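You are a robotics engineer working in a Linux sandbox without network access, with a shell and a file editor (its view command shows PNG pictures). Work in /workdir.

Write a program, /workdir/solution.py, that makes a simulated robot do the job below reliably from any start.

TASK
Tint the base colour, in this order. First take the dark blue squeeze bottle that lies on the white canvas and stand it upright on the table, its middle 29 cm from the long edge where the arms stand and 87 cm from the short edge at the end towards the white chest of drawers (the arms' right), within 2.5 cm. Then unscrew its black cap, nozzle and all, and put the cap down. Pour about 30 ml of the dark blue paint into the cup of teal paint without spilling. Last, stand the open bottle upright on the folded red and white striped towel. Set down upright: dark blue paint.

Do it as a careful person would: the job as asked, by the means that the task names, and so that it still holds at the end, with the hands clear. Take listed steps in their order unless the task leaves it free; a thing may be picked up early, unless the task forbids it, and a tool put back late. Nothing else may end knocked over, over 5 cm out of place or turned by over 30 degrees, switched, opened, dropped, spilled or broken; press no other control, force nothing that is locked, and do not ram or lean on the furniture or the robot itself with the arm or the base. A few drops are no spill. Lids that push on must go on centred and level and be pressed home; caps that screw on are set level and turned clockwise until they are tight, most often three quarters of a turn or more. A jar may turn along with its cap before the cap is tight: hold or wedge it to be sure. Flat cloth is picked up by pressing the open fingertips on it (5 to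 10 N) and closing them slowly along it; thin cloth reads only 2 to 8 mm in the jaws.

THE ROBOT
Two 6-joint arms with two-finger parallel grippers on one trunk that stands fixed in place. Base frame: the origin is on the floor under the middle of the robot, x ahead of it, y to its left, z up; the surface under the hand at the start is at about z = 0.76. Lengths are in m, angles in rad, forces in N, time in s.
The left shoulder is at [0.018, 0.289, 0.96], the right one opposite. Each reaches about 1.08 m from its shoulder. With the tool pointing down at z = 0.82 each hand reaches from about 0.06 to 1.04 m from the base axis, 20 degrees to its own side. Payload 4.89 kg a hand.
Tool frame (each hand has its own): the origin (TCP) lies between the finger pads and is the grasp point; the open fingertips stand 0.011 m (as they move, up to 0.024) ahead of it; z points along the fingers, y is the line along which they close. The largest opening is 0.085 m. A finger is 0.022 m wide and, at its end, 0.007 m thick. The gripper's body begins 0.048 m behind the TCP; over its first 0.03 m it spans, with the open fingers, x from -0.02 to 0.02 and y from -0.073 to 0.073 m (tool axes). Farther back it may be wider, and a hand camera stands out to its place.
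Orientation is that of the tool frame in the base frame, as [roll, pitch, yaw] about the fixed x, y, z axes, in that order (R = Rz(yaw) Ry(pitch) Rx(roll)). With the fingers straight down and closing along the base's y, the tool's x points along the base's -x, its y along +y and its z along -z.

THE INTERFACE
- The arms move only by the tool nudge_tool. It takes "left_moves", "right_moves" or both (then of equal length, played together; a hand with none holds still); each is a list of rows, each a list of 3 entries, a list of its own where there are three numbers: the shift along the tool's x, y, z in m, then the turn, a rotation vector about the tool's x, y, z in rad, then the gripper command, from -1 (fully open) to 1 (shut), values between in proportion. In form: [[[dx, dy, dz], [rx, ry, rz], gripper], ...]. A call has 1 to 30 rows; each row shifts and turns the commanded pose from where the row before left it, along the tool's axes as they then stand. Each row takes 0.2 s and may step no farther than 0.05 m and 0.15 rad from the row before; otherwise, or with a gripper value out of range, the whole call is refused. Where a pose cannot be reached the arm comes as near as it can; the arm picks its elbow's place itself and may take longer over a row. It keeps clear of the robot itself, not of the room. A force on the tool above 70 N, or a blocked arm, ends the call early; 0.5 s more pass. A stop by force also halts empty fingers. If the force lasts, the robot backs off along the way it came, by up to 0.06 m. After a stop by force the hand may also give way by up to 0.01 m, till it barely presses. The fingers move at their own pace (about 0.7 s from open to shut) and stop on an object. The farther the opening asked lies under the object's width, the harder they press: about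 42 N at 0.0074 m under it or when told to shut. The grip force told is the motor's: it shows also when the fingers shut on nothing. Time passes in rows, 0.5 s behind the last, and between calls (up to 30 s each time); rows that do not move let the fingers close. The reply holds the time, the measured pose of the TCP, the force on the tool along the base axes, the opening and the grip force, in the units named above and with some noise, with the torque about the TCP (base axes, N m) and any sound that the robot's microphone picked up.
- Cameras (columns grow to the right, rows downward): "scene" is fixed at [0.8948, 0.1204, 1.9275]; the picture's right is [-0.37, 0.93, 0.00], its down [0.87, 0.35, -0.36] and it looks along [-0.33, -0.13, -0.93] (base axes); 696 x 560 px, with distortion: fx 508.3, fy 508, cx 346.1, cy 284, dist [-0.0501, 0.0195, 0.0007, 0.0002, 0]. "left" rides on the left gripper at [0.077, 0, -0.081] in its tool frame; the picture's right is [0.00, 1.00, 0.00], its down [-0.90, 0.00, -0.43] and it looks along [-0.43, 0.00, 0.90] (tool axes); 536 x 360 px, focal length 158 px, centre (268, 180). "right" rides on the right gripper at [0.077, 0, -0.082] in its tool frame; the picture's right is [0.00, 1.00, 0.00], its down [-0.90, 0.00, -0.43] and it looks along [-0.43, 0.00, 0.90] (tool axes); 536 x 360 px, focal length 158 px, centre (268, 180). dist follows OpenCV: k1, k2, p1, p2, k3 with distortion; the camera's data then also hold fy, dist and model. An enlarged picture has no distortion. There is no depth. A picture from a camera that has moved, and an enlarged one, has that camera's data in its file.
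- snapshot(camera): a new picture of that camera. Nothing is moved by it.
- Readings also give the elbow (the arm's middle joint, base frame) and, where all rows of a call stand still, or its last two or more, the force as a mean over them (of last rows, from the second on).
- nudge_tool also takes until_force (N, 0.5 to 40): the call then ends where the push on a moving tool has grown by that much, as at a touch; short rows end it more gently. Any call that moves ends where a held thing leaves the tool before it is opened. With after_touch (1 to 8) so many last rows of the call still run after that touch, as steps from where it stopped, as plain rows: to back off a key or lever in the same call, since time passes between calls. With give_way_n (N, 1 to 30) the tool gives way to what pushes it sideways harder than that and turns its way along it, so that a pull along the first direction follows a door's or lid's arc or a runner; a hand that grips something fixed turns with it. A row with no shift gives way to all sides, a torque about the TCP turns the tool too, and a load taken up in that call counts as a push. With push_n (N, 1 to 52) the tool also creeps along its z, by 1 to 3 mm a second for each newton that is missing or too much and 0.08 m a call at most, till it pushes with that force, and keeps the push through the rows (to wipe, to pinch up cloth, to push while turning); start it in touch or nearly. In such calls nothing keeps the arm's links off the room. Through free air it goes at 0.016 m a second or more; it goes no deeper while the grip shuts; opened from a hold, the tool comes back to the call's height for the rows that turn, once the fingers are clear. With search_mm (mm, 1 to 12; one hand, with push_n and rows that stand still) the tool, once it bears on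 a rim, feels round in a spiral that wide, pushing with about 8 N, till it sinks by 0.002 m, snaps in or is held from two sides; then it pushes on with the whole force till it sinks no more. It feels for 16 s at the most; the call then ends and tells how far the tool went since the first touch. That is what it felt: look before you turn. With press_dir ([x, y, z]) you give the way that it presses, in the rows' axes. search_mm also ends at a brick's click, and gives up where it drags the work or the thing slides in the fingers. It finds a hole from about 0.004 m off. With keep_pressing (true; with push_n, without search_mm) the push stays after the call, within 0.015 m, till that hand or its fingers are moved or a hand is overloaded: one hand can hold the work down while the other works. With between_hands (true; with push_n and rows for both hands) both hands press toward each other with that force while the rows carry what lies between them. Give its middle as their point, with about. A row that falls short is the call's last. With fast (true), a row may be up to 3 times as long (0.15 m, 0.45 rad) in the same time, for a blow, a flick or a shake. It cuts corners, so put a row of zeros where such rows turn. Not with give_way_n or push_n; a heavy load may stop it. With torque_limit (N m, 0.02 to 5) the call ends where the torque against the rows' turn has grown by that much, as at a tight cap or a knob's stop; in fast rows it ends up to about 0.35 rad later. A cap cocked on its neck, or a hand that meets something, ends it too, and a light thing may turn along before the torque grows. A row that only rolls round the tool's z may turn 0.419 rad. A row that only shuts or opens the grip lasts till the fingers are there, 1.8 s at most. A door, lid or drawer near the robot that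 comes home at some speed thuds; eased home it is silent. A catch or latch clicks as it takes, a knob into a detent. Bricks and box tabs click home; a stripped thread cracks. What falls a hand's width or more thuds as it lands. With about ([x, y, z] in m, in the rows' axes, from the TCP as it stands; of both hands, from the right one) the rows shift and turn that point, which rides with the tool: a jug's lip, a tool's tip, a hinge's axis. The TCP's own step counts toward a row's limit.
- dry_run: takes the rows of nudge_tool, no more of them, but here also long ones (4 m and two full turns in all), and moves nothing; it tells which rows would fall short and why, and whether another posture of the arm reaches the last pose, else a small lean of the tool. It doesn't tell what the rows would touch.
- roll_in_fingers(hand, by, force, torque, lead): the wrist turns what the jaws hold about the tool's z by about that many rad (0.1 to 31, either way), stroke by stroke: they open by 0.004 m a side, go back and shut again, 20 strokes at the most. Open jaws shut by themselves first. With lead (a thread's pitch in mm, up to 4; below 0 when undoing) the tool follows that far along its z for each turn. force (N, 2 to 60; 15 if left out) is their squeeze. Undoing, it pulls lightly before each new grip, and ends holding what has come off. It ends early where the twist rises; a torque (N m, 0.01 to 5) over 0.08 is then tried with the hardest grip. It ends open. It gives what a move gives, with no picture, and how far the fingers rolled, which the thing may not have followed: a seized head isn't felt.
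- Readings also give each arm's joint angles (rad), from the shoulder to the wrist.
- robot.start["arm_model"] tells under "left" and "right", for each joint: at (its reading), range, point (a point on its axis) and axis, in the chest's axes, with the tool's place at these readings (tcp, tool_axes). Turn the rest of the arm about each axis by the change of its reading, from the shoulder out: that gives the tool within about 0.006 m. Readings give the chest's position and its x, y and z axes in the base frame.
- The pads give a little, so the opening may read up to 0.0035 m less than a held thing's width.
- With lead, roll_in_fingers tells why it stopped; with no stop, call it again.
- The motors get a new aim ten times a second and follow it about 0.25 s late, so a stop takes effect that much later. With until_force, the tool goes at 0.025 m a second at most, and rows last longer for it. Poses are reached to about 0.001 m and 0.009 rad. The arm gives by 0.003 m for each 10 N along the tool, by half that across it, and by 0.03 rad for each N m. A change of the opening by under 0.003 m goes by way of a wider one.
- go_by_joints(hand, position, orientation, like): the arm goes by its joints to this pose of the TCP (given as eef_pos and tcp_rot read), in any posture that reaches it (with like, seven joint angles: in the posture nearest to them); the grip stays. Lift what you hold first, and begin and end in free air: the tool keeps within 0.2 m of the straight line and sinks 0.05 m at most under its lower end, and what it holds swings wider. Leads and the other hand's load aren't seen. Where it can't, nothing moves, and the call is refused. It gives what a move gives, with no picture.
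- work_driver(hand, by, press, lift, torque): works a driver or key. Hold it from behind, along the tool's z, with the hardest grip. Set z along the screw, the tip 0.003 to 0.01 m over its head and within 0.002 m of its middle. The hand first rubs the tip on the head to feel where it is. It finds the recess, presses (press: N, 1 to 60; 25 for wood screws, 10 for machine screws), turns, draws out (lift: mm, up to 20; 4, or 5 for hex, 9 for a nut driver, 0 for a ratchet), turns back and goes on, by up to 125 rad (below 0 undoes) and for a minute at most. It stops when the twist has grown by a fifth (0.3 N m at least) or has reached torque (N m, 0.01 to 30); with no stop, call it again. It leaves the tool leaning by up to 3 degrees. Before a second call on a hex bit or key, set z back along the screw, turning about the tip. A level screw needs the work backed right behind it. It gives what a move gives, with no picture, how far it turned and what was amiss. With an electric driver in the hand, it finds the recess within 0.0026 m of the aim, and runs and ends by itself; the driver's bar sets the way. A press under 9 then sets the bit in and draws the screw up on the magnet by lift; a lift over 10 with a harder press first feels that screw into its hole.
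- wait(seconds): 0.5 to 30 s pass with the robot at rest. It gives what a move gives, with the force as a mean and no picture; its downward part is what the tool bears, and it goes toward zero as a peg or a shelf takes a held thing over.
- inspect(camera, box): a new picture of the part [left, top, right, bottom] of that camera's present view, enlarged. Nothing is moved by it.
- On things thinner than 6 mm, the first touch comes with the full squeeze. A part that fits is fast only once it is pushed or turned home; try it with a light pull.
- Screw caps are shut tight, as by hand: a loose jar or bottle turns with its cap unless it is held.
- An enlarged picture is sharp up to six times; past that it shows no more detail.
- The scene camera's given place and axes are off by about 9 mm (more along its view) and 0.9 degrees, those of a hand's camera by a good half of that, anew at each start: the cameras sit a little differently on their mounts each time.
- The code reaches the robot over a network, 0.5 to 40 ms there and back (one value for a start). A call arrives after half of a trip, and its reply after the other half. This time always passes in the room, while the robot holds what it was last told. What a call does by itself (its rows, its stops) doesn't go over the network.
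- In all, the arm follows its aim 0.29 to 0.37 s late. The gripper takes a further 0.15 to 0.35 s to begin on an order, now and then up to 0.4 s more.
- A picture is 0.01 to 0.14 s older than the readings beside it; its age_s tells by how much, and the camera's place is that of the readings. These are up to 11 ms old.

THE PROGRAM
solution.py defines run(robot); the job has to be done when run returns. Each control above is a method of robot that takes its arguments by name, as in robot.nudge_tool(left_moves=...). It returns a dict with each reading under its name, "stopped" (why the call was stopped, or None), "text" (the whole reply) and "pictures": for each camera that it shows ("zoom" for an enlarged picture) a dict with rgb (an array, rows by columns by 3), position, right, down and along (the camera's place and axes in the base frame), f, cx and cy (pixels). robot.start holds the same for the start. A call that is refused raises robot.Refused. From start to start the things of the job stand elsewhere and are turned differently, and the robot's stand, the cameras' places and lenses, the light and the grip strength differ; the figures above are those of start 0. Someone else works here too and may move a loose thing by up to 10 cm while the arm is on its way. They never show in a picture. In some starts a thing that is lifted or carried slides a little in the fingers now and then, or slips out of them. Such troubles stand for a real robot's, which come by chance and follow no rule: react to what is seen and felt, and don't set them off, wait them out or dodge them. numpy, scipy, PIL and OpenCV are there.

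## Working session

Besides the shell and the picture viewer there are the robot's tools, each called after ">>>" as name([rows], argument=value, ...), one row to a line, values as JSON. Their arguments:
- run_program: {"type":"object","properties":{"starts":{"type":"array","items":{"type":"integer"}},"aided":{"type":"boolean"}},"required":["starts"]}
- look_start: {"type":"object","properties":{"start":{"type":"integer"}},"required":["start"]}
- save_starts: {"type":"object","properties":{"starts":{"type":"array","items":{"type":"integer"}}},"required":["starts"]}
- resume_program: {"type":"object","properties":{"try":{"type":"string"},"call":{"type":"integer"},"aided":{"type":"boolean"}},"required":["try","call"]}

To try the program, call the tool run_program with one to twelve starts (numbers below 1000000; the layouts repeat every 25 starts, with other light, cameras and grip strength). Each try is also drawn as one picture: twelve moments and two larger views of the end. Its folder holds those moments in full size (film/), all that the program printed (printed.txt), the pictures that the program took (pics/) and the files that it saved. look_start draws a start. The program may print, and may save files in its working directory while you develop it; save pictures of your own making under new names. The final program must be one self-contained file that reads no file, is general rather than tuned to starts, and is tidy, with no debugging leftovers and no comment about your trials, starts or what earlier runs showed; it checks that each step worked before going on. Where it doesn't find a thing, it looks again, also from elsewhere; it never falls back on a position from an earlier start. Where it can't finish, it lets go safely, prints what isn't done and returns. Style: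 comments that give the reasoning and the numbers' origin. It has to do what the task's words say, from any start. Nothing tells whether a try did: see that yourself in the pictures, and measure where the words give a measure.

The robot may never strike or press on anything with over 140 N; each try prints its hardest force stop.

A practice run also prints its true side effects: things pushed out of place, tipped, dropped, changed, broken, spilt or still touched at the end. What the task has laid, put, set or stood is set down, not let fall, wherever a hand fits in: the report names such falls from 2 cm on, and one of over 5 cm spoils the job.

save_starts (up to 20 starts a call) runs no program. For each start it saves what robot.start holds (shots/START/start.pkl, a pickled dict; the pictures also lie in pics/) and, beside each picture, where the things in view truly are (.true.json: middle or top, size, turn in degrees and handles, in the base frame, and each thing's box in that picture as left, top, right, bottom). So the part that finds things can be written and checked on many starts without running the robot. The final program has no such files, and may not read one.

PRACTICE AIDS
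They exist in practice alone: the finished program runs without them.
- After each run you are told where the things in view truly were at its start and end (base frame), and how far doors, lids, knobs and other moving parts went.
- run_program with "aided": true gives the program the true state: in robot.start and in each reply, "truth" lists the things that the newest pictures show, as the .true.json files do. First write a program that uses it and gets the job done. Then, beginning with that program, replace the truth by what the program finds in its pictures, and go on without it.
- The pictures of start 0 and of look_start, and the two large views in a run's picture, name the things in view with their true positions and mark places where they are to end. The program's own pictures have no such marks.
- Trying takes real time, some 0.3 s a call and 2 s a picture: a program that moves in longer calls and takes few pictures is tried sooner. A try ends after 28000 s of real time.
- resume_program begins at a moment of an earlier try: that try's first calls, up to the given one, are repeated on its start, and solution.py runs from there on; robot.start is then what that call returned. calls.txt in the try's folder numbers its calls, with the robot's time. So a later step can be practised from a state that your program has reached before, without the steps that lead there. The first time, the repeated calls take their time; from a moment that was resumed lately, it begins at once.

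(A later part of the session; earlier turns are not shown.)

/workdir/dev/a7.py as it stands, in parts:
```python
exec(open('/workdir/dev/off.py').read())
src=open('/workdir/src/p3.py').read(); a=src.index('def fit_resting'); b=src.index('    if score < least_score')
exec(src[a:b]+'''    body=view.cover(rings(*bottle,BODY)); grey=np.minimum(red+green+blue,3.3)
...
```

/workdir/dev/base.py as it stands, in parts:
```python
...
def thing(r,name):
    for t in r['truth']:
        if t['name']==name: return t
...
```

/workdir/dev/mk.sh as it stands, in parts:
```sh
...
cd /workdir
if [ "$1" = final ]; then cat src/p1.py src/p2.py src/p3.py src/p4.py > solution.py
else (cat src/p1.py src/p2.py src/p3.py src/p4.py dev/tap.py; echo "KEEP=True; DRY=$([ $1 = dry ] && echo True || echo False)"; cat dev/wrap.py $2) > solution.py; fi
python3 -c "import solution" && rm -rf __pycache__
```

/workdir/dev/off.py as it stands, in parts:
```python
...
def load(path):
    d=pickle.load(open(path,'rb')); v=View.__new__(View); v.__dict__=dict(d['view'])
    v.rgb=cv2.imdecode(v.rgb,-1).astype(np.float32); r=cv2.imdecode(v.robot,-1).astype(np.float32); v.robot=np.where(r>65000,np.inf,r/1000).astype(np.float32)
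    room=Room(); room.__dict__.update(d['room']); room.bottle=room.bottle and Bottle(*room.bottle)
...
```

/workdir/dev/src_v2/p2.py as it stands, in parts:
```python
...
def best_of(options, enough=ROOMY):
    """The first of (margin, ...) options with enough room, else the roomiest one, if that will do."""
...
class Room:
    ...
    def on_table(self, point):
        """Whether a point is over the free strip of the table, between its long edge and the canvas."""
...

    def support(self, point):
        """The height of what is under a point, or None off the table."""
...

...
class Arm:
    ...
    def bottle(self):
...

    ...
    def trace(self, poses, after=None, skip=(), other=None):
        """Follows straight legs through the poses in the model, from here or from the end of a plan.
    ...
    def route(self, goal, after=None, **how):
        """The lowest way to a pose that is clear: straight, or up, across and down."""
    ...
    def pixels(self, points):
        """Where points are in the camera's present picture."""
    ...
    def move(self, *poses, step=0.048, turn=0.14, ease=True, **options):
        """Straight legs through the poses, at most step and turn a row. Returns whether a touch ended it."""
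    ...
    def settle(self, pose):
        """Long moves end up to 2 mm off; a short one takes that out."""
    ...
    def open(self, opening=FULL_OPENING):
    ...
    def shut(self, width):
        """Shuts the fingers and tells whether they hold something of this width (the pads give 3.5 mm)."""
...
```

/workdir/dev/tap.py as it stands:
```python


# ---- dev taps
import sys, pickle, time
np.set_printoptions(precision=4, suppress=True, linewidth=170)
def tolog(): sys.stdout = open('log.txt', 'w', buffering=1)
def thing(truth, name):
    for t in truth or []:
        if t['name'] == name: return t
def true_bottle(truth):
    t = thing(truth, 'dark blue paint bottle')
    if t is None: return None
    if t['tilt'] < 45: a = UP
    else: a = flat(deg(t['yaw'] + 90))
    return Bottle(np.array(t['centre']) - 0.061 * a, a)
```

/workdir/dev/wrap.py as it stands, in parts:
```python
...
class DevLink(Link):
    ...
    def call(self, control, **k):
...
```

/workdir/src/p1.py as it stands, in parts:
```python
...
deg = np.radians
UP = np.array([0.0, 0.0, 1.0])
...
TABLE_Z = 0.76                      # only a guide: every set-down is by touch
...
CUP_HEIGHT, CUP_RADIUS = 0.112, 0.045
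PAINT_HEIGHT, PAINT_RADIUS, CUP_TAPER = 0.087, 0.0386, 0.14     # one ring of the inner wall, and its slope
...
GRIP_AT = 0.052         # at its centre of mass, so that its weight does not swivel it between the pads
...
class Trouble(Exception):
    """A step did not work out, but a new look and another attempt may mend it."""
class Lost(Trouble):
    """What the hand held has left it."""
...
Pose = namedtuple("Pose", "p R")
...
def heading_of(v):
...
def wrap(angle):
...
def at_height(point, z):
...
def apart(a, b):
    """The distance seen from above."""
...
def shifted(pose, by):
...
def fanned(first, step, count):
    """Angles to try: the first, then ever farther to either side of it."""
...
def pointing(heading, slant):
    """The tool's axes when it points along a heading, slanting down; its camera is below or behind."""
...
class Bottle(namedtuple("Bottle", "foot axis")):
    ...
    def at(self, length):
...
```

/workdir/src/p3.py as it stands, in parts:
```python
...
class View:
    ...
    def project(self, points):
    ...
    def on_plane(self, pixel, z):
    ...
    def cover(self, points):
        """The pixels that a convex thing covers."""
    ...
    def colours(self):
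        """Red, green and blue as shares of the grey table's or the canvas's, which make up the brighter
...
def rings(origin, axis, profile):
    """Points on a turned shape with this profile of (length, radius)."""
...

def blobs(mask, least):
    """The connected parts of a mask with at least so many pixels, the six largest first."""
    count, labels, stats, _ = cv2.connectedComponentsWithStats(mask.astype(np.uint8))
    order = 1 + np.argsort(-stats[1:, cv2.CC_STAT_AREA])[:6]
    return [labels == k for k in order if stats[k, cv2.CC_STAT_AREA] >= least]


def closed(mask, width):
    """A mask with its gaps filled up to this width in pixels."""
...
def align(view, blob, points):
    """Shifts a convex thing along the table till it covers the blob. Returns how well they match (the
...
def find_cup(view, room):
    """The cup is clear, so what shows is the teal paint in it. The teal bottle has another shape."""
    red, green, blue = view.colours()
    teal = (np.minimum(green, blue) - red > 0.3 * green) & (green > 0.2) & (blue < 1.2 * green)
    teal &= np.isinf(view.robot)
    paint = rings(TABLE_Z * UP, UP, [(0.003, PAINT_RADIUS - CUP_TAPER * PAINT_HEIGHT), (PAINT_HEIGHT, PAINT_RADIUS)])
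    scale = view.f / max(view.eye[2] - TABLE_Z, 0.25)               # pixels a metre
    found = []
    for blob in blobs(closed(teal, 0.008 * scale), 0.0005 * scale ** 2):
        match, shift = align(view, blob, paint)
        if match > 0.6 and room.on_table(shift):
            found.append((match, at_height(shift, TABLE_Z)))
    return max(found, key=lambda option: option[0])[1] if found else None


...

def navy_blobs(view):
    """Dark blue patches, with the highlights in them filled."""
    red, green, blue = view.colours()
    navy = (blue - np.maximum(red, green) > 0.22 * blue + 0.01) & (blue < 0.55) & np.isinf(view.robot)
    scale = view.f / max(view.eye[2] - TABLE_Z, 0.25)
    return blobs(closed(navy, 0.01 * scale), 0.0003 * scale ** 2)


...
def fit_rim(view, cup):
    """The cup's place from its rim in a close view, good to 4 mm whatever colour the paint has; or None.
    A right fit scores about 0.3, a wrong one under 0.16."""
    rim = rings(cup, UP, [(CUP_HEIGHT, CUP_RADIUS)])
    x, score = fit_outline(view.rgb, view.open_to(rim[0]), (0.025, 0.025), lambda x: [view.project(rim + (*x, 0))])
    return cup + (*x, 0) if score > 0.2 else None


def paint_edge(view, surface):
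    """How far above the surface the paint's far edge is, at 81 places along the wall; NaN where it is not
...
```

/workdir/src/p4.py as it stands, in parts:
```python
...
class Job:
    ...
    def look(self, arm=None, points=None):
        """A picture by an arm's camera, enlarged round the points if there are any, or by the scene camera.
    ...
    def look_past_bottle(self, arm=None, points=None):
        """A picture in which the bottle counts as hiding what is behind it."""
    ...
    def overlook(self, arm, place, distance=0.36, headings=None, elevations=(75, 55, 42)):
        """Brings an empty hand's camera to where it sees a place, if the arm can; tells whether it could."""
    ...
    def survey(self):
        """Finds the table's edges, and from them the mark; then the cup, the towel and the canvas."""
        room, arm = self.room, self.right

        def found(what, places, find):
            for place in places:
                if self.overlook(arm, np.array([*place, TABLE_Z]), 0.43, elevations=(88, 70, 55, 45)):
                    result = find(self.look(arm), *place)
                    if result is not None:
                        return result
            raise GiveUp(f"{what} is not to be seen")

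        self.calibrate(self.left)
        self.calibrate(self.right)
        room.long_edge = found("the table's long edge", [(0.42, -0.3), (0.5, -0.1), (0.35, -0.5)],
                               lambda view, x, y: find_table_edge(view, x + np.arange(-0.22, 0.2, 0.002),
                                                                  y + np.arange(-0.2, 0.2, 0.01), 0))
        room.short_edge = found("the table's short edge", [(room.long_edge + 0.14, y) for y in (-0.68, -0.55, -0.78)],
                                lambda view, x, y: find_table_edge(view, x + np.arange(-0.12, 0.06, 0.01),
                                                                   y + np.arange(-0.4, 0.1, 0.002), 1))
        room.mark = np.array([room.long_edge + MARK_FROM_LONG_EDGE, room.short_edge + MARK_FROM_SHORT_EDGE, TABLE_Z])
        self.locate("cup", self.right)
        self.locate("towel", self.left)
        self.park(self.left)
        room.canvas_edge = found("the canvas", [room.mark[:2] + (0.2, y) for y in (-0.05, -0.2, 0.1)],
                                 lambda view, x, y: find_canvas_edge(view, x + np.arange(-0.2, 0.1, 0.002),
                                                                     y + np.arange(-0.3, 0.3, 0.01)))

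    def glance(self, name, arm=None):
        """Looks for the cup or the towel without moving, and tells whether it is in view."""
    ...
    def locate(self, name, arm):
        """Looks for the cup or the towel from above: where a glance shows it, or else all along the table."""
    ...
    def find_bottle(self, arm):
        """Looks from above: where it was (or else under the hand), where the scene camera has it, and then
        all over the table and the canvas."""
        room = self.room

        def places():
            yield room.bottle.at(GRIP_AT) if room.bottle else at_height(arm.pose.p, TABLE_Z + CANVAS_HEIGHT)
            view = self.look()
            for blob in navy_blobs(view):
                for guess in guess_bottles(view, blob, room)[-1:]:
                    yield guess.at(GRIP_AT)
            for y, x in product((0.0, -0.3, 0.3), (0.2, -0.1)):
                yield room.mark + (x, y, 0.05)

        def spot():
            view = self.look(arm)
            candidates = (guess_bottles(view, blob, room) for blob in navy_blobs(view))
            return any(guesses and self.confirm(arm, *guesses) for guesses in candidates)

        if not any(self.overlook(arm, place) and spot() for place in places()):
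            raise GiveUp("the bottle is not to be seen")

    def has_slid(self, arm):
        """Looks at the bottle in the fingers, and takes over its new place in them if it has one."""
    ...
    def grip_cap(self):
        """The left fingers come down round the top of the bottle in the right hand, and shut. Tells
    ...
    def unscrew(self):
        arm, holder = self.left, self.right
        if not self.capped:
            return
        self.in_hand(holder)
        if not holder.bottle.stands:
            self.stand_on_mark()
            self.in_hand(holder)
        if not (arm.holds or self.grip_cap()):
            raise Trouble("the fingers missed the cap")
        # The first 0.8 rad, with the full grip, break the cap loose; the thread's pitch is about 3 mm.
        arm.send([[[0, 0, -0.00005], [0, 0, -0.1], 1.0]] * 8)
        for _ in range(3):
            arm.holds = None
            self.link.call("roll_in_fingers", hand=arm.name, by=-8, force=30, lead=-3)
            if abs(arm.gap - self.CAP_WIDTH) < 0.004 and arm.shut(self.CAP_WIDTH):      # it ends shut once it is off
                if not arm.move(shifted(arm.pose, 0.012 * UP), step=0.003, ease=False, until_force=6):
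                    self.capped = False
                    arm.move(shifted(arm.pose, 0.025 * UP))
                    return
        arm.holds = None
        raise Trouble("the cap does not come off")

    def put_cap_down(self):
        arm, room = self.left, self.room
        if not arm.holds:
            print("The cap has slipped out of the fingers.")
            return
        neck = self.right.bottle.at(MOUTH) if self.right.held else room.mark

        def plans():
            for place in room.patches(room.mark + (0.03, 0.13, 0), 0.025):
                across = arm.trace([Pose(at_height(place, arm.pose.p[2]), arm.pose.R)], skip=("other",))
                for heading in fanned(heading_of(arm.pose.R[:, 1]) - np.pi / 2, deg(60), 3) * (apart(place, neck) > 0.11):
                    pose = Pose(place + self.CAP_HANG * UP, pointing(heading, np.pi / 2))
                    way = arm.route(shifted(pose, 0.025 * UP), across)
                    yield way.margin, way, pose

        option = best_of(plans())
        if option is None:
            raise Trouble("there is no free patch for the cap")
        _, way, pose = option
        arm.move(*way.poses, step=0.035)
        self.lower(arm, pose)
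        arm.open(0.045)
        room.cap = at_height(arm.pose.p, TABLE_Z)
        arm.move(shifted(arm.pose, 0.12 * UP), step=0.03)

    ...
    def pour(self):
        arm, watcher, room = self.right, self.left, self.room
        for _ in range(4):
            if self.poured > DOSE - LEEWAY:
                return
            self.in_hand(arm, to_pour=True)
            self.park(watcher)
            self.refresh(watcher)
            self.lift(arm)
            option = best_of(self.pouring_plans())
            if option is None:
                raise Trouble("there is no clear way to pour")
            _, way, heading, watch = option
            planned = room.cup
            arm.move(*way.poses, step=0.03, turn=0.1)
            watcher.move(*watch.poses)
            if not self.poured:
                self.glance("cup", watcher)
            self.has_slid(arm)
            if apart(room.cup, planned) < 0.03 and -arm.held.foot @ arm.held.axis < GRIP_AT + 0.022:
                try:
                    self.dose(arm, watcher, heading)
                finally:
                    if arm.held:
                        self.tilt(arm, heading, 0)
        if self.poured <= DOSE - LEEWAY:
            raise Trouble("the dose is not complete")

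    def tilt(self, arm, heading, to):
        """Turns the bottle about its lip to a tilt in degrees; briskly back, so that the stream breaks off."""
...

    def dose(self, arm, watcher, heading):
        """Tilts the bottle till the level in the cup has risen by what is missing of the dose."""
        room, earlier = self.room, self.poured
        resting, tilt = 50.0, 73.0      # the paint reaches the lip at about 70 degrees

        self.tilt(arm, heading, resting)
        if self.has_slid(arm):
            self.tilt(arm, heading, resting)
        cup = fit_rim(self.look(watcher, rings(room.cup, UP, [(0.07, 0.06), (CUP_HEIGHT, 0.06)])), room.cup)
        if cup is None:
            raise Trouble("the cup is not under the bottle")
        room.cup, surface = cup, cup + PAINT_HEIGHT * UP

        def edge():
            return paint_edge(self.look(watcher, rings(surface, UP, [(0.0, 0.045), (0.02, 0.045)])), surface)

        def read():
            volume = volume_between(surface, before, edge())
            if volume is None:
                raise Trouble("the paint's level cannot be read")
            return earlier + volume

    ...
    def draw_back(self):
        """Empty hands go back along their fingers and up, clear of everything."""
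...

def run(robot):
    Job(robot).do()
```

View /workdir/dev/v.png

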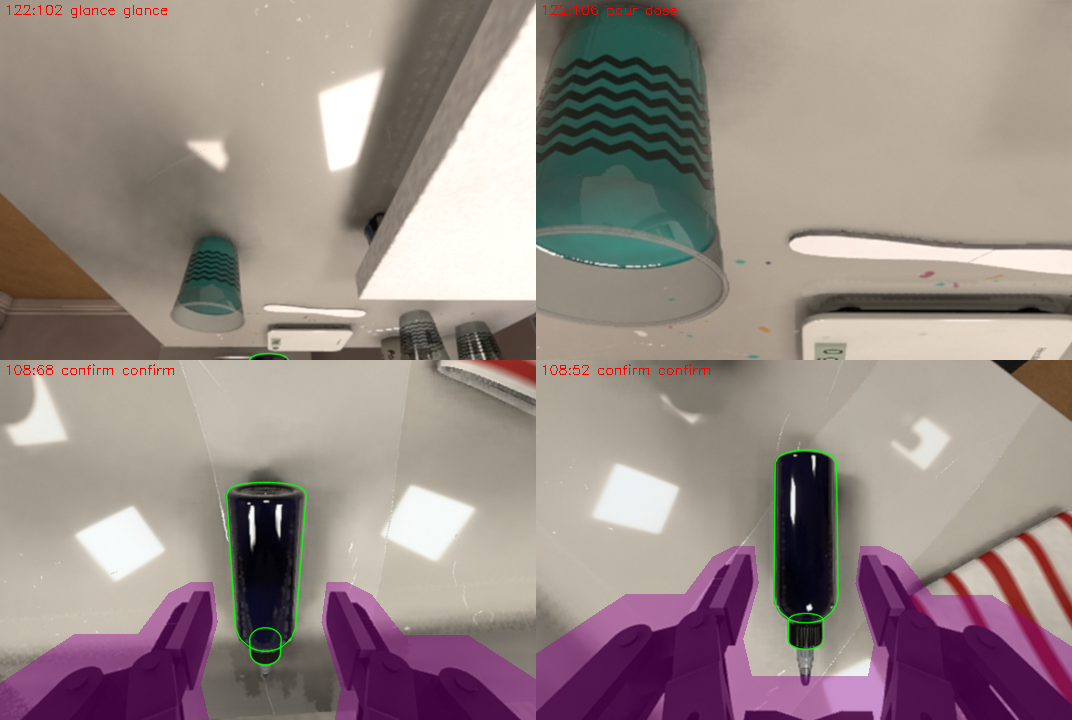

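```bash
cd /workdir; cat dev/a2.py | head -20; cat > dev/a10.py <<'EOF'
exec(open('/workdir/dev/off.py').read())
import glob
def fc(view, room, ratio, close):
    red, green, blue = view.colours()
    teal = (np.minimum(green, blue) - red > ratio * green) & (green > 0.2) & (blue < 1.2 * green)
    teal &= np.isinf(view.robot)
    paint = rings(TABLE_Z * UP, UP, [(0.003, PAINT_RADIUS - CUP_TAPER * PAINT_HEIGHT), (PAINT_HEIGHT, PAINT_RADIUS)])
    scale = view.f / max(view.eye[2] - TABLE_Z, 0.25)
    found = []
    for blob in blobs(closed(teal, close * scale), 0.0005 * scale ** 2):
        match, shift = align(view, blob, paint)
        if room.on_table(shift): found.append((match, at_height(shift, TABLE_Z)))
    return sorted(found,key=lambda o:-o[0]), teal
rows=[]; ims=[]
for p in sorted(glob.glob('/workdir/runs/02[24]_*/v*.pkl')):
    d=pickle.load(open(p,'rb'))
    if d['who'][-1] not in ('glance','locate'): continue
    t=thing(d['truth'],'paint cup')
    if t is None or not d['capped'] and False: continue
    d=load(p); v=d['v']; c=at_height(t['centre'],TABLE_Z)
    px=v.project(c+0.05*UP)
    if not (20<px[0]<v.rgb.shape[1]-20 and 20<px[1]<v.rgb.shape[0]-20): continue
    cov=v.cover(rings(c,UP,[(0,.03),(.087,.038)]))
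    if np.isinf(v.robot)[cov].mean()<0.7: continue
    if '022_' in p and int(p[-7:-4])>int(sorted(q for q in glob.glob(p[:-8]+'v*.pkl') if pickle.load(open(q,'rb'))['who'][-1]=='dose')[0][-7:-4]): continue
    out=[]
    for ratio,close in ((.3,.008),(.3,.016),(.22,.016),(.15,.016)):
        f,teal=fc(v,d['R'],ratio,close)
        good=[o for o in f if apart(o[1],c)<0.04]; bad=[o for o in f if apart(o[1],c)>=0.04]
        out+= [good[0][0] if good else 0, apart(good[0][1],c)*1000 if good else 0, bad[0][0] if bad else 0]
    rows.append((p[14:],d['arm'],out))
A=np.array([r[2] for r in rows]); print(len(A))
for k in range(4): print('match min/5%/med',np.percentile(A[:,3*k],[0,5,50]).round(2),'err max/med',np.percentile(A[:,3*k+1],[100,95,50]).round(1),'bad max',A[:,3*k+2].max().round(2))
for r in rows:
    if r[2][0]<0.68: print(r[0],r[1],np.round(r[2],2))
EOF
python3 dev/a10.py
```

```text
exec(open('/workdir/dev/off.py').read())
import collections
idx=[]
for p in sorted(glob.glob('/workdir/runs/0[12][2-9]_*/v*.pkl')):
    d=pickle.load(open(p,'rb')); t=thing(d['truth'],'dark blue paint bottle')
    idx.append((p,tuple(d['who']),d['arm'],t and t['tilt'],any(d['held'].values()),d['capped']))
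pickle.dump(idx,open('/workdir/dev/idx.pkl','wb'))
202
match min/5%/med [0.   0.62 0.86] err max/med [23.1 18.3  7.5] bad max 0.81
match min/5%/med [0.   0.62 0.86] err max/med [23.1 18.3  7.6] bad max 0.81
match min/5%/med [0.39 0.74 0.91] err max/med [22.4 18.7  7.1] bad max 0.85
match min/5%/med [0.5  0.85 0.94] err max/med [24.  17.3  6.8] bad max 0.85
022_start14/v021.pkl left [ 0.15 14.79  0.06  0.15 14.51  0.06  0.39 18.9   0.    0.5  18.54  0.  ]
022_start14/v043.pkl left [ 0.65 13.89  0.    0.65 13.89  0.    0.74 12.62  0.    0.86 13.35  0.  ]
022_start14/v081.pkl left [ 0.67 23.13  0.    0.67 23.13  0.    0.77 20.56  0.    0.85 19.87  0.  ]
022_start16/v011.pkl right [ 0.66 18.3   0.    0.66 18.29  0.    0.83  8.33  0.    0.9   5.12  0.  ]
022_start17/v038.pkl left [ 0.66 11.15  0.    0.66 11.07  0.    0.76 12.25  0.    0.87 10.91  0.  ]
022_start21/v011.pkl right [0.55 5.53 0.   0.55 5.39 0.   0.66 1.19 0.   0.73 2.86 0.  ]
022_start21/v012.pkl None [ 0.63 16.21  0.51  0.63 16.21  0.5   0.82 15.65  0.51  0.92 17.13  0.51]
022_start21/v016.pkl None [ 0.38 22.74  0.5   0.39 21.28  0.5   0.66 19.96  0.5   0.93 17.11  0.51]
022_start21/v055.pkl None [ 0.35 21.55  0.    0.34 19.16  0.    0.65 20.47  0.    0.93 17.35  0.  ]
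022_start21/v071.pkl None [ 0.39 22.9   0.    0.39 21.18  0.    0.67 20.53  0.    0.93 17.59  0.  ]
022_start22/v011.pkl right [ 0.67 14.74  0.    0.67 14.51  0.    0.74 12.82  0.    0.94  4.47  0.  ]
022_start22/v079.pkl left [ 0.59 12.14  0.    0.61 11.93  0.    0.74  1.93  0.    0.84  2.28  0.  ]
022_start24/v011.pkl right [ 0.67 19.39  0.    0.67 19.26  0.    0.91  7.75  0.    0.95  5.39  0.  ]
024_start116/v011.pkl right [ 0.66 17.18  0.    0.67 17.08  0.    0.84  7.48  0.    0.93  4.27  0.  ]
024_start122/v011.pkl right [ 0.65 15.6   0.    0.65 15.65  0.    0.71 14.1   0.    0.91  4.76  0.  ]
024_start122/v023.pkl left [0.62 4.19 0.   0.62 4.19 0.   0.73 4.16 0.   0.84 4.69 0.  ]
024_start122/v055.pkl left [0.59 6.03 0.   0.59 6.03 0.   0.72 4.68 0.   0.83 5.92 0.  ]
024_start122/v072.pkl left [0.65 4.94 0.   0.65 4.94 0.   0.75 5.79 0.   0.87 5.22 0.  ]
024_start122/v097.pkl left [ 0.    0.    0.51  0.    0.    0.53  0.71 19.37  0.    0.79 15.    0.  ]
024_start122/v102.pkl left [ 0.56 16.25  0.    0.58 15.16  0.    0.9   2.41  0.    0.95  2.08  0.  ]
024_start122/v109.pkl left [ 0.61 11.56  0.    0.61 11.56  0.    0.72  7.36  0.    0.85  8.13  0.  ]
```

```bash
cd /workdir; cat >> dev/a10.py <<'EOF'
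print('--- false positives')
cups={}
for p in sorted(glob.glob('/workdir/runs/02[24]_*/v*.pkl')):
    d=pickle.load(open(p,'rb')); t=thing(d['truth'],'paint cup')
    if t: cups[p[:-9]]=at_height(t['centre'],TABLE_Z)
for p in sorted(glob.glob('/workdir/runs/02[24]_*/v*.pkl')):
    d=pickle.load(open(p,'rb'))
    if d['who'][-1] not in ('glance','locate','spot','found'): continue
    d=load(p); c=cups[p[:-9]]
    if d['R'].short_edge is None: continue
    out=[]
    for ratio in (.3,.17,.12):
        f,_=fc(d['v'],d['R'],ratio,.012); bad=[o for o in f if apart(o[1],c)>=0.04]; good=[o for o in f if apart(o[1],c)<0.04]
        out.append((round(bad[0][0],2) if bad else 0, round(good[0][0],2) if good else 0, bad and (bad[0][1]-c).round(2)[:2]))
    if max(o[0] for o in out)>0.55: print(p[14:],d['arm'],d['who'][-1],d['R'].canvas_edge is not None,*[f'{o[0]} {o[1]} {o[2]}|' for o in out])
EOF
python3 dev/a10.py | sed -n '/--- false/,$p'
```

```text
--- false positives
022_start0/v016.pkl left locate False 0.81 0.88 [0.4  0.48]| 0.82 0.93 [0.4  0.48]| 0.86 0.95 [0.39 0.48]|
022_start15/v016.pkl left locate False 0.8 0.88 [0.41 0.25]| 0.79 0.95 [0.4  0.25]| 0.82 0.96 [0.4  0.26]|
022_start16/v016.pkl left locate False 0.73 0 [0.41 0.52]| 0.74 0 [0.41 0.52]| 0.75 0 [0.41 0.52]|
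022_start20/v016.pkl left locate False 0.78 0.85 [0.49 0.39]| 0.82 0.91 [0.49 0.39]| 0.84 0.93 [0.49 0.39]|
022_start22/v040.pkl None glance True 0 0.74 []| 0.58 0.82 [-0.2   0.36]| 0.52 0.91 [-0.2   0.36]|
022_start23/v016.pkl left locate False 0.62 0.82 [0.39 0.49]| 0.65 0.89 [0.38 0.49]| 0.66 0.95 [0.38 0.49]|
024_start115/v016.pkl left locate False 0 0.86 []| 0.81 0.93 [0.4  0.25]| 0.78 0.95 [0.39 0.26]|
024_start115/v098.pkl None glance True 0 0.96 []| 0.61 0.89 [-0.2   0.16]| 0.64 0.86 [-0.2   0.16]|
024_start116/v016.pkl left locate False 0.87 0 [0.41 0.51]| 0.88 0 [0.41 0.51]| 0.87 0 [0.41 0.51]|
```

```bash
cd /workdir; cp -r src dev/src_v3; python3 - <<'EOF'
def sub(p, old, new):
    s=open(p).read(); assert s.count(old)==1,(p,old,s.count(old)); open(p,'w').write(s.replace(old,new))
p='src/p3.py'
sub(p,"- red > 0.3 * green) & (green > 0.2)","- red > 0.15 * green) & (green > 0.2)")
sub(p,"closed(teal, 0.008 * scale)","closed(teal, 0.012 * scale)")
sub(p,"if match > 0.6 and room.on_table(shift):","if match > 0.7 and room.on_table(shift):")
sub(p,"A right fit scores about 0.3, a wrong one under 0.16.","A right fit scores about 0.3, a wrong one 0.1.")
sub(p,"return cup + (*x, 0) if score > 0.2 else None","return cup + (*x, 0) if score > 0.16 else None")
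sub(p,'''def navy_blobs(view):''','''def find_cap(view, room):
    """The loose cap on the table or the towel: its place, and the heading along which its black patch is
    longest. That is across its axis if it lies, for it is 24 mm wide and only 14 mm high."""
    black = (view.colours().max(axis=0) < 0.3) & np.isinf(view.robot)
    for blob in blobs(black, 20, most=40):
        points = np.array([view.on_plane(pixel, TABLE_Z + 0.012) for pixel in np.argwhere(blob)[::2, ::-1]])
        middle = points.mean(axis=0)
        spreads, directions = np.linalg.eigh(np.cov(points[:, :2].T))
        width, length = 4 * np.sqrt(np.abs(spreads))                # of an even ellipse with these spreads
        if 0.011 < width and 0.02 < length < 0.04 and room.on_table(middle):
            return at_height(middle, room.support(middle)), heading_of(directions[:, 1])
    return None


def navy_blobs(view):''')
sub(p,'''def blobs(mask, least):
    """The connected parts of a mask with at least so many pixels, the six largest first."""''','''def blobs(mask, least, most=6):
    """The largest connected parts of a mask, as far as they have the least number of pixels."""''')
sub(p,"cv2.CC_STAT_AREA])[:6]","cv2.CC_STAT_AREA])[:most]")

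p='src/p4.py'
sub(p,'''        self.locate("cup", self.right)
        self.locate("towel", self.left)
''','''        self.locate("towel", self.left)
''')
sub(p,'''                                                                     y + np.arange(-0.3, 0.3, 0.01)))
''','''                                                                     y + np.arange(-0.3, 0.3, 0.01)))
        self.locate("cup", self.right)      # last, so that the teal bottle on the canvas is not taken for it
''')
sub(p,"then the cup, the towel and the canvas.","then the towel, the canvas and the cup.")
sub(p,'''        """Looks from above: where it was (or else under the hand), where the scene camera has it, and then
        all over the table and the canvas."""''','''        """Looks where it was (or else under the hand), where the scene camera has it, and then all over the
        table and the canvas: from above, and at a slant, since a standing bottle shows little from above."""''')
sub(p,'''        if not any(self.overlook(arm, place) and spot() for place in places()):''','''        if not any(self.overlook(arm, place, elevations=elevations) and spot()
                   for place in places() for elevations in ((75, 55), (42, 48))):''')
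sub(p,'''            if not self.poured:
                self.glance("cup", watcher)
            self.has_slid(arm)
            if apart(room.cup, planned) < 0.03 and -arm.held.foot @ arm.held.axis < GRIP_AT + 0.022:
''','''            if not self.poured:
                self.glance("cup", watcher)
            cup = fit_rim(self.look(watcher, rings(room.cup, UP, [(0.07, 0.06), (CUP_HEIGHT, 0.06)])), room.cup)
            if cup is None:
                self.locate("cup", watcher)
                continue
            room.cup = cup
            self.has_slid(arm)
            if apart(cup, planned) < 0.03 and -arm.held.foot @ arm.held.axis < GRIP_AT + 0.022:
''')
sub(p,'''        cup = fit_rim(self.look(watcher, rings(room.cup, UP, [(0.07, 0.06), (CUP_HEIGHT, 0.06)])), room.cup)
        if cup is None:
            raise Trouble("the cup is not under the bottle")
        room.cup, surface = cup, cup + PAINT_HEIGHT * UP

''','''
''')
sub(p,'''        room, earlier = self.room, self.poured
''','''        surface, earlier = self.room.cup + PAINT_HEIGHT * UP, self.poured
''')
sub(p,'''    def put_cap_down(self):
        arm, room = self.left, self.room
        if not arm.holds:
            print("The cap has slipped out of the fingers.")
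            return
''','''    def regain_cap(self):
        """Takes the cap up again after it has slipped out: off the table, or off the neck if it dropped back
        there. Tells whether the left hand has it."""
        arm, room = self.left, self.room
        for y in (0.15, -0.2, 0.45):
            for _ in range(2):      # the second look is at where the first has found it
                place, distance = (room.mark + (-0.06, y, 0), 0.36) if room.cap is None else (room.cap, 0.2)
                found = self.overlook(arm, place, distance) and find_cap(self.look_past_bottle(arm), room)
                room.cap, across = found or (None, None)
                if room.cap is None:
                    break
            else:
                pose = self.come_down(room.cap + self.CAP_HANG * UP, across + deg([-90, 90]), 0.055)
                room.cap = None
                break
        else:
            pose = None
        if not (arm.shut(self.CAP_WIDTH) if pose else self.right.held and self.grip_cap()):
            return False
        arm.move(shifted(arm.pose, 0.04 * UP), step=0.005, ease=False)
        return True

    def put_cap_down(self):
        arm, room = self.left, self.room
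        if not (arm.holds or self.regain_cap()):
            print("The cap has slipped out of the fingers and is not to be found.")
            return
''')
EOF
grep -n "def grip_cap" -A18 src/p4.py
```

```text
350:    def grip_cap(self):
351-        """The left fingers come down round the top of the bottle in the right hand, and shut. Tells
352-        whether they hold the cap."""
353-        arm, top = self.left, self.right.bottle.at(self.CAP_GRIP)
354-        option = best_of((way.margin, way, pose) for heading in fanned(deg(-60), deg(30), 3)
355-                         for pose in [Pose(top, pointing(heading, np.pi / 2))]
356-                         for way in [arm.route(shifted(pose, 0.1 * UP))])
357-        if option is None:
358-            raise Trouble("the left hand cannot get above the cap")
359-        _, way, pose = option
360-        arm.opening = 0.038
361-        arm.move(*way.poses, shifted(pose, 0.045 * UP))
362-        arm.settle(shifted(pose, 0.045 * UP))
363-        arm.move(pose, step=0.005, ease=False, until_force=4)
364-        return abs(arm.pose.p[2] - top[2]) < 0.004 and arm.shut(self.CAP_WIDTH)
365-
366-    def unscrew(self):
367-        arm, holder = self.left, self.right
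368-        if not self.capped:
```

```bash
cd /workdir; python3 - <<'EOF'
def sub(p, old, new):
    s=open(p).read(); assert s.count(old)==1,(p,old,s.count(old)); open(p,'w').write(s.replace(old,new))
def between(p,a,b,new):
    s=open(p).read(); i=s.index(a); j=s.index(b,i); open(p,'w').write(s[:i]+new+s[j:])
p='src/p3.py'
between(p,'def find_cap(','def navy_blobs','''def find_cap(view, room):
    """A loose cap within 35 cm of the mark: its place, and the heading in which its black patch is longest.
    If it lies, that is across its axis, for it is 24 mm wide and only 14 mm high."""
    hidden = np.isfinite(view.robot) | view.cover(rings(room.cup, UP, [(0.0, 0.04), (CUP_HEIGHT, 0.055)]))
    for blob in blobs((view.colours().max(axis=0) < 0.3) | hidden, 20, most=40):
        if not hidden[blob].any():
            points = np.array([view.on_plane(pixel, TABLE_Z + 0.012) for pixel in np.argwhere(blob)[:, ::-1]])
            middle, (spreads, directions) = points.mean(axis=0), np.linalg.eigh(np.cov(points[:, :2].T))
            width, length = 4 * np.sqrt(np.abs(spreads))            # of an ellipse with these spreads
            if width > 0.011 and 0.02 < length < 0.04 and room.on_table(middle) and apart(middle, room.mark) < 0.35:
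                return at_height(middle, room.support(middle)), heading_of(directions[:, 1])
    return None


''')
p='src/p4.py'
between(p,'    def grip_cap(self):','    def unscrew','''    def grip_cap(self, fallen=None):
        """The left fingers come straight down round the cap and shut, and tell whether they hold it. It is on
        the bottle in the right hand, or has fallen to a place where they must close along a heading."""
        arm = self.left
        if fallen:
            point, headings, opening = fallen[0] + self.CAP_HANG * UP, fallen[1] + deg([-90, 90]), 0.055
        else:
            point, headings, opening = self.right.bottle.at(self.CAP_GRIP), fanned(deg(-60), deg(30), 3), 0.038

        def plans():
            for heading in headings:
                pose = Pose(point, pointing(heading, np.pi / 2))
                way = arm.route(shifted(pose, 0.1 * UP))
                yield (arm.trace([pose], way, skip=("fingers",)) if fallen else way).margin, way, pose

        option = best_of(plans())
        if option is None:
            return False
        _, way, pose = option
        arm.opening = opening
        arm.move(*way.poses, shifted(pose, 0.045 * UP))
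        arm.settle(shifted(pose, 0.045 * UP))
        arm.move(pose, step=0.005, ease=False, until_force=4)
        return abs(arm.pose.p[2] - point[2]) < 0.004 and arm.shut(self.CAP_WIDTH)

''')
between(p,'    def regain_cap(self):','    def put_cap_down','''    def regain_cap(self):
        """Takes the cap up after it has slipped out: off the table, or else off the neck, onto which it may
        have dropped back. Tells whether the left hand has it."""
        arm, room = self.left, self.room

        def seen(place, distance, points=None):
            return self.overlook(arm, place, distance) and find_cap(self.look_past_bottle(arm, points), room)

        fallen = None
        for offset in ((0.0, 0.15, 0), (-0.15, 0.0, 0), (0.0, -0.15, 0)):
            fallen = fallen or seen(room.mark + offset, 0.36)
        if fallen:
            fallen = seen(fallen[0], 0.25, rings(fallen[0], UP, [(0.0, 0.06)])) or fallen
        if (fallen or self.right.held) and self.grip_cap(fallen):
            arm.move(shifted(arm.pose, 0.04 * UP), step=0.005, ease=False)
            return True
        room.cap = fallen[0] if fallen else None
        self.draw_back()
        return False

''')
sub(p,'''            print("The cap has slipped out of the fingers and is not to be found.")''','''            print("The cap has slipped out of the fingers and could not be taken up again.")''')
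sub(p,'raise Trouble("the fingers missed the cap")','raise Trouble("the left hand did not get hold of the cap")')
p='dev/wrap.py'
between(p,'if DRY:','def run(robot)','''if DRY:
    def dose(self, arm, watcher, heading):
        self.tilt(arm, heading, 30); self.has_slid(arm)
        surface = self.room.cup + PAINT_HEIGHT * UP
        e = paint_edge(self.look(watcher, rings(surface, UP, [(0.0, 0.045), (0.02, 0.045)])), surface)
        print('       dry heading', np.degrees(heading), np.isfinite(e).sum(), np.nanmedian(e) * 1000, np.nanstd(e) * 1000); self.poured = 30.0
    Job.dose = dose
''')
EOF
cat > dev/x3.py <<'EOF'

# fake cap slips: the left fingers open at some moment of the cap's way
_pcd = Job.put_cap_down; _fc = find_cap; STATE = {}
def find_cap(view, room):
    r = _fc(view, room); t = thing(JOB.link.truth, 'dark blue paint bottle cap'); print('       cap#%d' % JOB.link.n, r, t and (t['centre'], t.get('yaw'), t.get('tilt'))); return r
def pcd(self):
    if not STATE:
        arm = self.left; mode = STATE['mode'] = int(round(self.room.cup[1] * -1000)) % 4 if MODE is None else MODE
        print('FAKE slip mode', mode)
        if mode == 0: arm.move(shifted(arm.pose, -0.02 * UP))
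        if mode == 1: arm.move(shifted(arm.pose, (0.01, 0.03, 0)))
        if mode == 2: arm.move(shifted(arm.pose, (0.02, 0.09, 0)))
        if mode == 3: arm.move(shifted(arm.pose, (0.02, 0.12, 0))); arm.move(shifted(arm.pose, (0, 0, -0.08)))
        arm.open(0.04); self.link.call('wait', seconds=1.5); raise Lost('fake')
    return _pcd(self)
Job.put_cap_down = pcd; MODE = None
EOF
sed -n '/    def pour(self)/,/    def stand_on_towel/p' src/p4.py; dev/mk.sh dry dev/x3.py
```

```text
    def pour(self):
        arm, watcher, room = self.right, self.left, self.room
        for _ in range(4):
            if self.poured > DOSE - LEEWAY:
                return
            self.in_hand(arm, to_pour=True)
            self.park(watcher)
            self.refresh(watcher)
            self.lift(arm)
            option = best_of(self.pouring_plans())
            if option is None:
                raise Trouble("there is no clear way to pour")
            _, way, heading, watch = option
            planned = room.cup
            arm.move(*way.poses, step=0.03, turn=0.1)
            watcher.move(*watch.poses)
            if not self.poured:
                self.glance("cup", watcher)
            cup = fit_rim(self.look(watcher, rings(room.cup, UP, [(0.07, 0.06), (CUP_HEIGHT, 0.06)])), room.cup)
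            if cup is None:
                self.locate("cup", watcher)
                continue
            room.cup = cup
            self.has_slid(arm)
            if apart(cup, planned) < 0.03 and -arm.held.foot @ arm.held.axis < GRIP_AT + 0.022:
                try:
                    self.dose(arm, watcher, heading)
                finally:
                    if arm.held:
                        self.tilt(arm, heading, 0)
        if self.poured <= DOSE - LEEWAY:
            raise Trouble("the dose is not complete")

    def tilt(self, arm, heading, to):
        """Turns the bottle about its lip to a tilt in degrees; briskly back, so that the stream breaks off."""
        now = np.degrees(arm.bottle.tilt)
        tilts = np.linspace(now, to, int(abs(to - now) / 14) + 2)[1:]
        pace = dict(step=0.012, turn=0.09) if to > now else dict(step=0.02, turn=0.14)
        arm.move(*(pouring(arm.held, self.room.cup, heading, deg(tilt)) for tilt in tilts), ease=False, **pace)

    def dose(self, arm, watcher, heading):
        """Tilts the bottle till the level in the cup has risen by what is missing of the dose."""
        surface, earlier = self.room.cup + PAINT_HEIGHT * UP, self.poured
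        resting, tilt = 50.0, 73.0      # the paint reaches the lip at about 70 degrees

        self.tilt(arm, heading, resting)
        if self.has_slid(arm):
            self.tilt(arm, heading, resting)

        def edge():
            return paint_edge(self.look(watcher, rings(surface, UP, [(0.0, 0.045), (0.02, 0.045)])), surface)

        def read():
            volume = volume_between(surface, before, edge())
            if volume is None:
                raise Trouble("the paint's level cannot be read")
            return earlier + volume

        before = edge() - (0.0 if earlier else MENISCUS)
        if np.isfinite(before).sum() < 30:
            raise Trouble("the paint's level cannot be read")
        for _ in range(4):
            self.tilt(arm, heading, tilt)
            history = []
            while tilt < 100 and len(history) < 60:
                volume, now = read(), self.link.readings["t"]
                history.append((now, volume))
                then, was = history[-min(3, len(history))]
                rate = max(0.0, (volume - was) / max(now - then, 0.7))
                # About 2 ml are in the stream, and it runs on for half a second when the bottle goes back.
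                self.poured = volume + 2.0 + 0.5 * rate
                missing = DOSE - self.poured
                if missing <= 0 or self.has_slid(arm):
                    break
                if rate < 1.0 + 0.15 * missing:     # a degree more lets out 4 to 5 ml more in the end
                    tilt += float(np.clip(missing / 16, 0.5, 1.5))
                self.tilt(arm, heading, tilt)
            self.tilt(arm, heading, resting)
            self.link.call("wait", seconds=1.0)
            self.poured = max(read(), 0.1)
            if self.poured > DOSE - LEEWAY:
                return
            tilt -= 2 if missing <= 0 else 7        # after a slide the tilt is only known to that

    def stand_on_towel(self):
```

>>> run_program(starts=[201,202,204,205,207,209], aided=true)

```text
start 201: the program ran to its end; ended at 204 s after 117 calls; force stops 0; side effects: none; picture: runs/025_start201/film.png
truly, at the start (base frame, m): dark blue paint bottle middle [0.876, -0.041, 0.87], turned -92.0 degrees; table middle top [0.705, 0.05, 0.76], turned -90.0 degrees; paint cup middle [0.52, -0.274, 0.816], turned 4.0 degrees; folded tea towel middle [0.502, 0.26, 0.768], turned -84.0 degrees; stand cup middle [0.837, -0.375, 0.786], turned -10.0 degrees
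truly, at the end (base frame, m): dark blue paint bottle middle [0.499, 0.259, 0.837], turned -29.0 degrees; table middle top [0.705, 0.05, 0.76], turned -90.0 degrees; paint cup middle [0.52, -0.274, 0.816], turned 4.0 degrees; folded tea towel middle [0.502, 0.26, 0.768], turned -84.0 degrees; dark blue paint bottle cap middle [0.677, 0.064, 0.773], turned -24.0 degrees; dark blue paint bottle nozzle middle [0.683, 0.08, 0.768], turned to 0.0 degrees (shut 0.0, open 180.0); teal paint bottle middle [0.874, 0.142, 0.87], turned -91.0 degrees; gold paint bottle middle [0.873, 0.097, 0.87], turned -91.0 degrees; cream paint bottle middle [0.874, 0.053, 0.87], turned -91.0 degrees; green paint bottle middle [0.873, 0.009, 0.87], turned -91.0 degrees
truly, parts that move: white paint scale tare button slides from 0 (shut) to 2 (open) mm: -0 at the start, -0 to -0 on the way, -0 at the end; dark blue paint bottle nozzle turns from 0 (shut) to 180 (open) degrees: 0 at the start, 0 to 0 on the way, 0 at the end; green paint bottle nozzle turns from 0 (shut) to 180 (open) degrees: 0 at the start, 0 to 0 on the way, 0 at the end; cream paint bottle nozzle turns from 0 (shut) to 180 (open) degrees: 0 at the start, 0 to 0 on the way, 0 at the end; gold paint bottle nozzle turns from 0 (shut) to 180 (open) degrees: -0 at the start, -0 to -0 on the way, 0 at the end

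start 202: the program ran to its end; ended at 241 s after 142 calls; force stops 0; side effects: none; picture: runs/025_start202/film.png
truly, at the start (base frame, m): dark blue paint bottle middle [0.926, -0.041, 0.87], turned -92.0 degrees; table middle top [0.755, 0.05, 0.76], turned -90.0 degrees; paint cup middle [0.662, -0.231, 0.816], turned -15.0 degrees; folded tea towel middle [0.535, 0.322, 0.768], turned 99.0 degrees
truly, at the end (base frame, m): dark blue paint bottle middle [0.533, 0.323, 0.837], turned -109.0 degrees; table middle top [0.755, 0.05, 0.76], turned -90.0 degrees; paint cup middle [0.662, -0.231, 0.816], turned -15.0 degrees; folded tea towel middle [0.535, 0.322, 0.768], turned 99.0 degrees; dark blue paint bottle nozzle middle [0.748, 0.132, 0.785], turned to 0.0 degrees (shut 0.0, open 180.0); dark blue paint bottle cap middle [0.748, 0.132, 0.767], turned -101.0 degrees; teal paint bottle middle [0.924, 0.142, 0.87], turned -91.0 degrees; gold paint bottle middle [0.923, 0.097, 0.87], turned -91.0 degrees; cream paint bottle middle [0.924, 0.053, 0.87], turned -91.0 degrees
truly, parts that move: white paint scale tare button slides from 0 (shut) to 2 (open) mm: -0 at the start, -0 to -0 on the way, -0 at the end; dark blue paint bottle nozzle turns from 0 (shut) to 180 (open) degrees: 0 at the start, 0 to 0 on the way, 0 at the end; green paint bottle nozzle turns from 0 (shut) to 180 (open) degrees: 0 at the start, 0 to 0 on the way, 0 at the end; cream paint bottle nozzle turns from 0 (shut) to 180 (open) degrees: 0 at the start, 0 to 0 on the way, 0 at the end; gold paint bottle nozzle turns from 0 (shut) to 180 (open) degrees: -0 at the start, -0 to -0 on the way, 0 at the end; teal paint bottle nozzle turns from 0 (shut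) to 180 (open) degrees: 0 at the start, 0 to 0 on the way, 0 at the end

start 204: the program ran to its end; ended at 214 s after 122 calls; force stops 0; side effects: none; picture: runs/025_start204/film.png
truly, at the start (base frame, m): dark blue paint bottle middle [0.876, -0.041, 0.87], turned -92.0 degrees; table middle top [0.705, 0.05, 0.76], turned -90.0 degrees; paint cup middle [0.453, -0.4, 0.816], turned -24.0 degrees; folded tea towel middle [0.507, 0.333, 0.768], turned -72.0 degrees; stand cup middle [0.837, -0.375, 0.786], turned -10.0 degrees; teal paint bottle middle [0.874, 0.142, 0.87], turned -91.0 degrees; gold paint bottle middle [0.873, 0.097, 0.87], turned -91.0 degrees; cream paint bottle middle [0.874, 0.053, 0.87], turned -91.0 degrees
truly, at the end (base frame, m): dark blue paint bottle middle [0.505, 0.328, 0.837], turned -37.0 degrees; table middle top [0.705, 0.05, 0.76], turned -90.0 degrees; paint cup middle [0.453, -0.4, 0.816], turned -24.0 degrees; folded tea towel middle [0.507, 0.333, 0.768], turned -72.0 degrees; teal paint bottle middle [0.874, 0.142, 0.87], turned -91.0 degrees; gold paint bottle middle [0.873, 0.097, 0.87], turned -91.0 degrees; dark blue paint bottle nozzle middle [0.717, -0.029, 0.768], turned to -0.0 degrees (shut 0.0, open 180.0); dark blue paint bottle cap middle [0.731, -0.04, 0.773], turned -129.0 degrees; cream paint bottle middle [0.874, 0.053, 0.87], turned -91.0 degrees; green paint bottle middle [0.873, 0.009, 0.87], turned -91.0 degrees
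truly, parts that move: white paint scale tare button slides from 0 (shut) to 2 (open) mm: -0 at the start, -0 to -0 on the way, -0 at the end; dark blue paint bottle nozzle turns from 0 (shut) to 180 (open) degrees: 0 at the start, 0 to 0 on the way, -0 at the end; green paint bottle nozzle turns from 0 (shut) to 180 (open) degrees: 0 at the start, 0 to 0 on the way, 0 at the end; cream paint bottle nozzle turns from 0 (shut) to 180 (open) degrees: 0 at the start, 0 to 0 on the way, 0 at the end; gold paint bottle nozzle turns from 0 (shut) to 180 (open) degrees: -0 at the start, -0 to -0 on the way, 0 at the end

start 205: the program ran to its end; ended at 194 s after 114 calls; force stops 0; side effects: none; picture: runs/025_start205/film.png
truly, at the start (base frame, m): dark blue paint bottle middle [0.876, 0.009, 0.87], turned -92.0 degrees; table middle top [0.705, 0.1, 0.76], turned -90.0 degrees; paint cup middle [0.607, -0.173, 0.816], turned -111.0 degrees; folded tea towel middle [0.47, 0.307, 0.768], turned 154.0 degrees; teal paint bottle middle [0.874, 0.192, 0.87], turned -91.0 degrees; gold paint bottle middle [0.873, 0.147, 0.87], turned -91.0 degrees; cream paint bottle middle [0.874, 0.103, 0.87], turned -91.0 degrees; green paint bottle middle [0.873, 0.059, 0.87], turned -91.0 degrees
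truly, at the end (base frame, m): dark blue paint bottle middle [0.466, 0.306, 0.837], turned -131.0 degrees; table middle top [0.705, 0.1, 0.76], turned -90.0 degrees; paint cup middle [0.607, -0.173, 0.816], turned -111.0 degrees; folded tea towel middle [0.47, 0.307, 0.768], turned 154.0 degrees; dark blue paint bottle nozzle middle [0.684, 0.14, 0.785], turned to 0.0 degrees (shut 0.0, open 180.0); dark blue paint bottle cap middle [0.684, 0.14, 0.767], turned -99.0 degrees; teal paint bottle middle [0.874, 0.192, 0.87], turned -91.0 degrees; gold paint bottle middle [0.873, 0.147, 0.87], turned -91.0 degrees; cream paint bottle middle [0.874, 0.103, 0.87], turned -91.0 degrees; green paint bottle middle [0.873, 0.059, 0.87], turned -91.0 degrees
truly, parts that move: white paint scale tare button slides from 0 (shut) to 2 (open) mm: -0 at the start, -0 to -0 on the way, -0 at the end; dark blue paint bottle nozzle turns from 0 (shut) to 180 (open) degrees: 0 at the start, 0 to 0 on the way, 0 at the end; green paint bottle nozzle turns from 0 (shut) to 180 (open) degrees: 0 at the start, 0 to 0 on the way, 0 at the end; cream paint bottle nozzle turns from 0 (shut) to 180 (open) degrees: 0 at the start, 0 to 0 on the way, 0 at the end; gold paint bottle nozzle turns from 0 (shut) to 180 (open) degrees: -0 at the start, -0 to -0 on the way, 0 at the end

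start 207: the program ran to its end; ended at 223 s after 127 calls; force stops 0; side effects: none; picture: runs/025_start207/film.png
truly, at the start (base frame, m): dark blue paint bottle middle [0.876, 0.01, 0.87], turned -92.0 degrees; table middle top [0.705, 0.1, 0.76], turned -90.0 degrees; paint cup middle [0.549, -0.34, 0.816], turned -46.0 degrees; folded tea towel middle [0.503, 0.373, 0.768], turned 170.0 degrees
truly, at the end (base frame, m): dark blue paint bottle middle [0.498, 0.37, 0.837], turned -110.0 degrees; table middle top [0.705, 0.1, 0.76], turned -90.0 degrees; paint cup middle [0.549, -0.34, 0.816], turned -46.0 degrees; folded tea towel middle [0.503, 0.373, 0.768], turned 170.0 degrees; dark blue paint bottle nozzle middle [0.7, 0.18, 0.785], turned to 0.0 degrees (shut 0.0, open 180.0); dark blue paint bottle cap middle [0.7, 0.18, 0.767], turned -78.0 degrees; teal paint bottle middle [0.874, 0.192, 0.87], turned -91.0 degrees; gold paint bottle middle [0.873, 0.148, 0.87], turned -91.0 degrees; cream paint bottle middle [0.874, 0.103, 0.87], turned -91.0 degrees; green paint bottle middle [0.873, 0.059, 0.87], turned -91.0 degrees
truly, parts that move: white paint scale tare button slides from 0 (shut) to 2 (open) mm: -0 at the start, -0 to -0 on the way, -0 at the end; dark blue paint bottle nozzle turns from 0 (shut) to 180 (open) degrees: 0 at the start, 0 to 0 on the way, 0 at the end; green paint bottle nozzle turns from 0 (shut) to 180 (open) degrees: 0 at the start, 0 to 0 on the way, 0 at the end; cream paint bottle nozzle turns from 0 (shut) to 180 (open) degrees: 0 at the start, 0 to 0 on the way, 0 at the end; gold paint bottle nozzle turns from 0 (shut) to 180 (open) degrees: -0 at the start, -0 to -0 on the way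, 0 at the end; teal paint bottle nozzle turns from 0 (shut) to 180 (open) degrees: 0 at the start, 0 to 0 on the way, 0 at the end

start 209: the program ran to its end; ended at 228 s after 134 calls; force stops 0; side effects: none; picture: runs/025_start209/film.png
truly, at the start (base frame, m): dark blue paint bottle middle [0.876, -0.041, 0.87], turned -92.0 degrees; table middle top [0.705, 0.05, 0.76], turned -90.0 degrees; paint cup middle [0.435, -0.287, 0.816], turned 33.0 degrees; folded tea towel middle [0.573, 0.16, 0.768], turned -166.0 degrees; teal paint bottle middle [0.874, 0.142, 0.87], turned -91.0 degrees; gold paint bottle middle [0.873, 0.097, 0.87], turned -91.0 degrees; cream paint bottle middle [0.874, 0.053, 0.87], turned -91.0 degrees; green paint bottle middle [0.873, 0.009, 0.87], turned -91.0 degrees
truly, at the end (base frame, m): dark blue paint bottle middle [0.571, 0.159, 0.837], turned -29.0 degrees; table middle top [0.705, 0.05, 0.76], turned -90.0 degrees; paint cup middle [0.435, -0.287, 0.816], turned 33.0 degrees; folded tea towel middle [0.573, 0.16, 0.768], turned -166.0 degrees; dark blue paint bottle nozzle middle [0.686, 0.095, 0.785], turned to 0.0 degrees (shut 0.0, open 180.0); dark blue paint bottle cap middle [0.686, 0.095, 0.767], turned -30.0 degrees; cream paint bottle middle [0.874, 0.053, 0.87], turned -91.0 degrees; gold paint bottle middle [0.873, 0.097, 0.87], turned -91.0 degrees; green paint bottle middle [0.873, 0.009, 0.87], turned -91.0 degrees; teal paint bottle middle [0.874, 0.142, 0.87], turned -91.0 degrees; cream paint bottle cap middle [0.931, 0.052, 0.87], turned -91.0 degrees; gold paint bottle cap middle [0.93, 0.096, 0.87], turned -91.0 degrees; green paint bottle cap middle [0.93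, 0.008, 0.87], turned -91.0 degrees; teal paint bottle cap middle [0.931, 0.141, 0.87], turned -91.0 degrees; cream paint bottle nozzle middle [0.95, 0.052, 0.87], turned to 0.0 degrees (shut 0.0, open 180.0); gold paint bottle nozzle middle [0.949, 0.096, 0.87], turned to 0.0 degrees (shut 0.0, open 180.0)
truly, parts that move: white paint scale tare button slides from 0 (shut) to 2 (open) mm: -0 at the start, -0 to -0 on the way, -0 at the end; teal paint bottle nozzle turns from 0 (shut) to 180 (open) degrees: 0 at the start, 0 to 0 on the way, 0 at the end; gold paint bottle nozzle turns from 0 (shut) to 180 (open) degrees: -0 at the start, -0 to -0 on the way, 0 at the end; dark blue paint bottle nozzle turns from 0 (shut) to 180 (open) degrees: 0 at the start, 0 to 0 on the way, 0 at the end; green paint bottle nozzle turns from 0 (shut) to 180 (open) degrees: 0 at the start, 0 to 0 on the way, 0 at the end; cream paint bottle nozzle turns from 0 (shut) to 180 (open) degrees: 0 at the start, 0 to 0 on the way, 0 at the end
```

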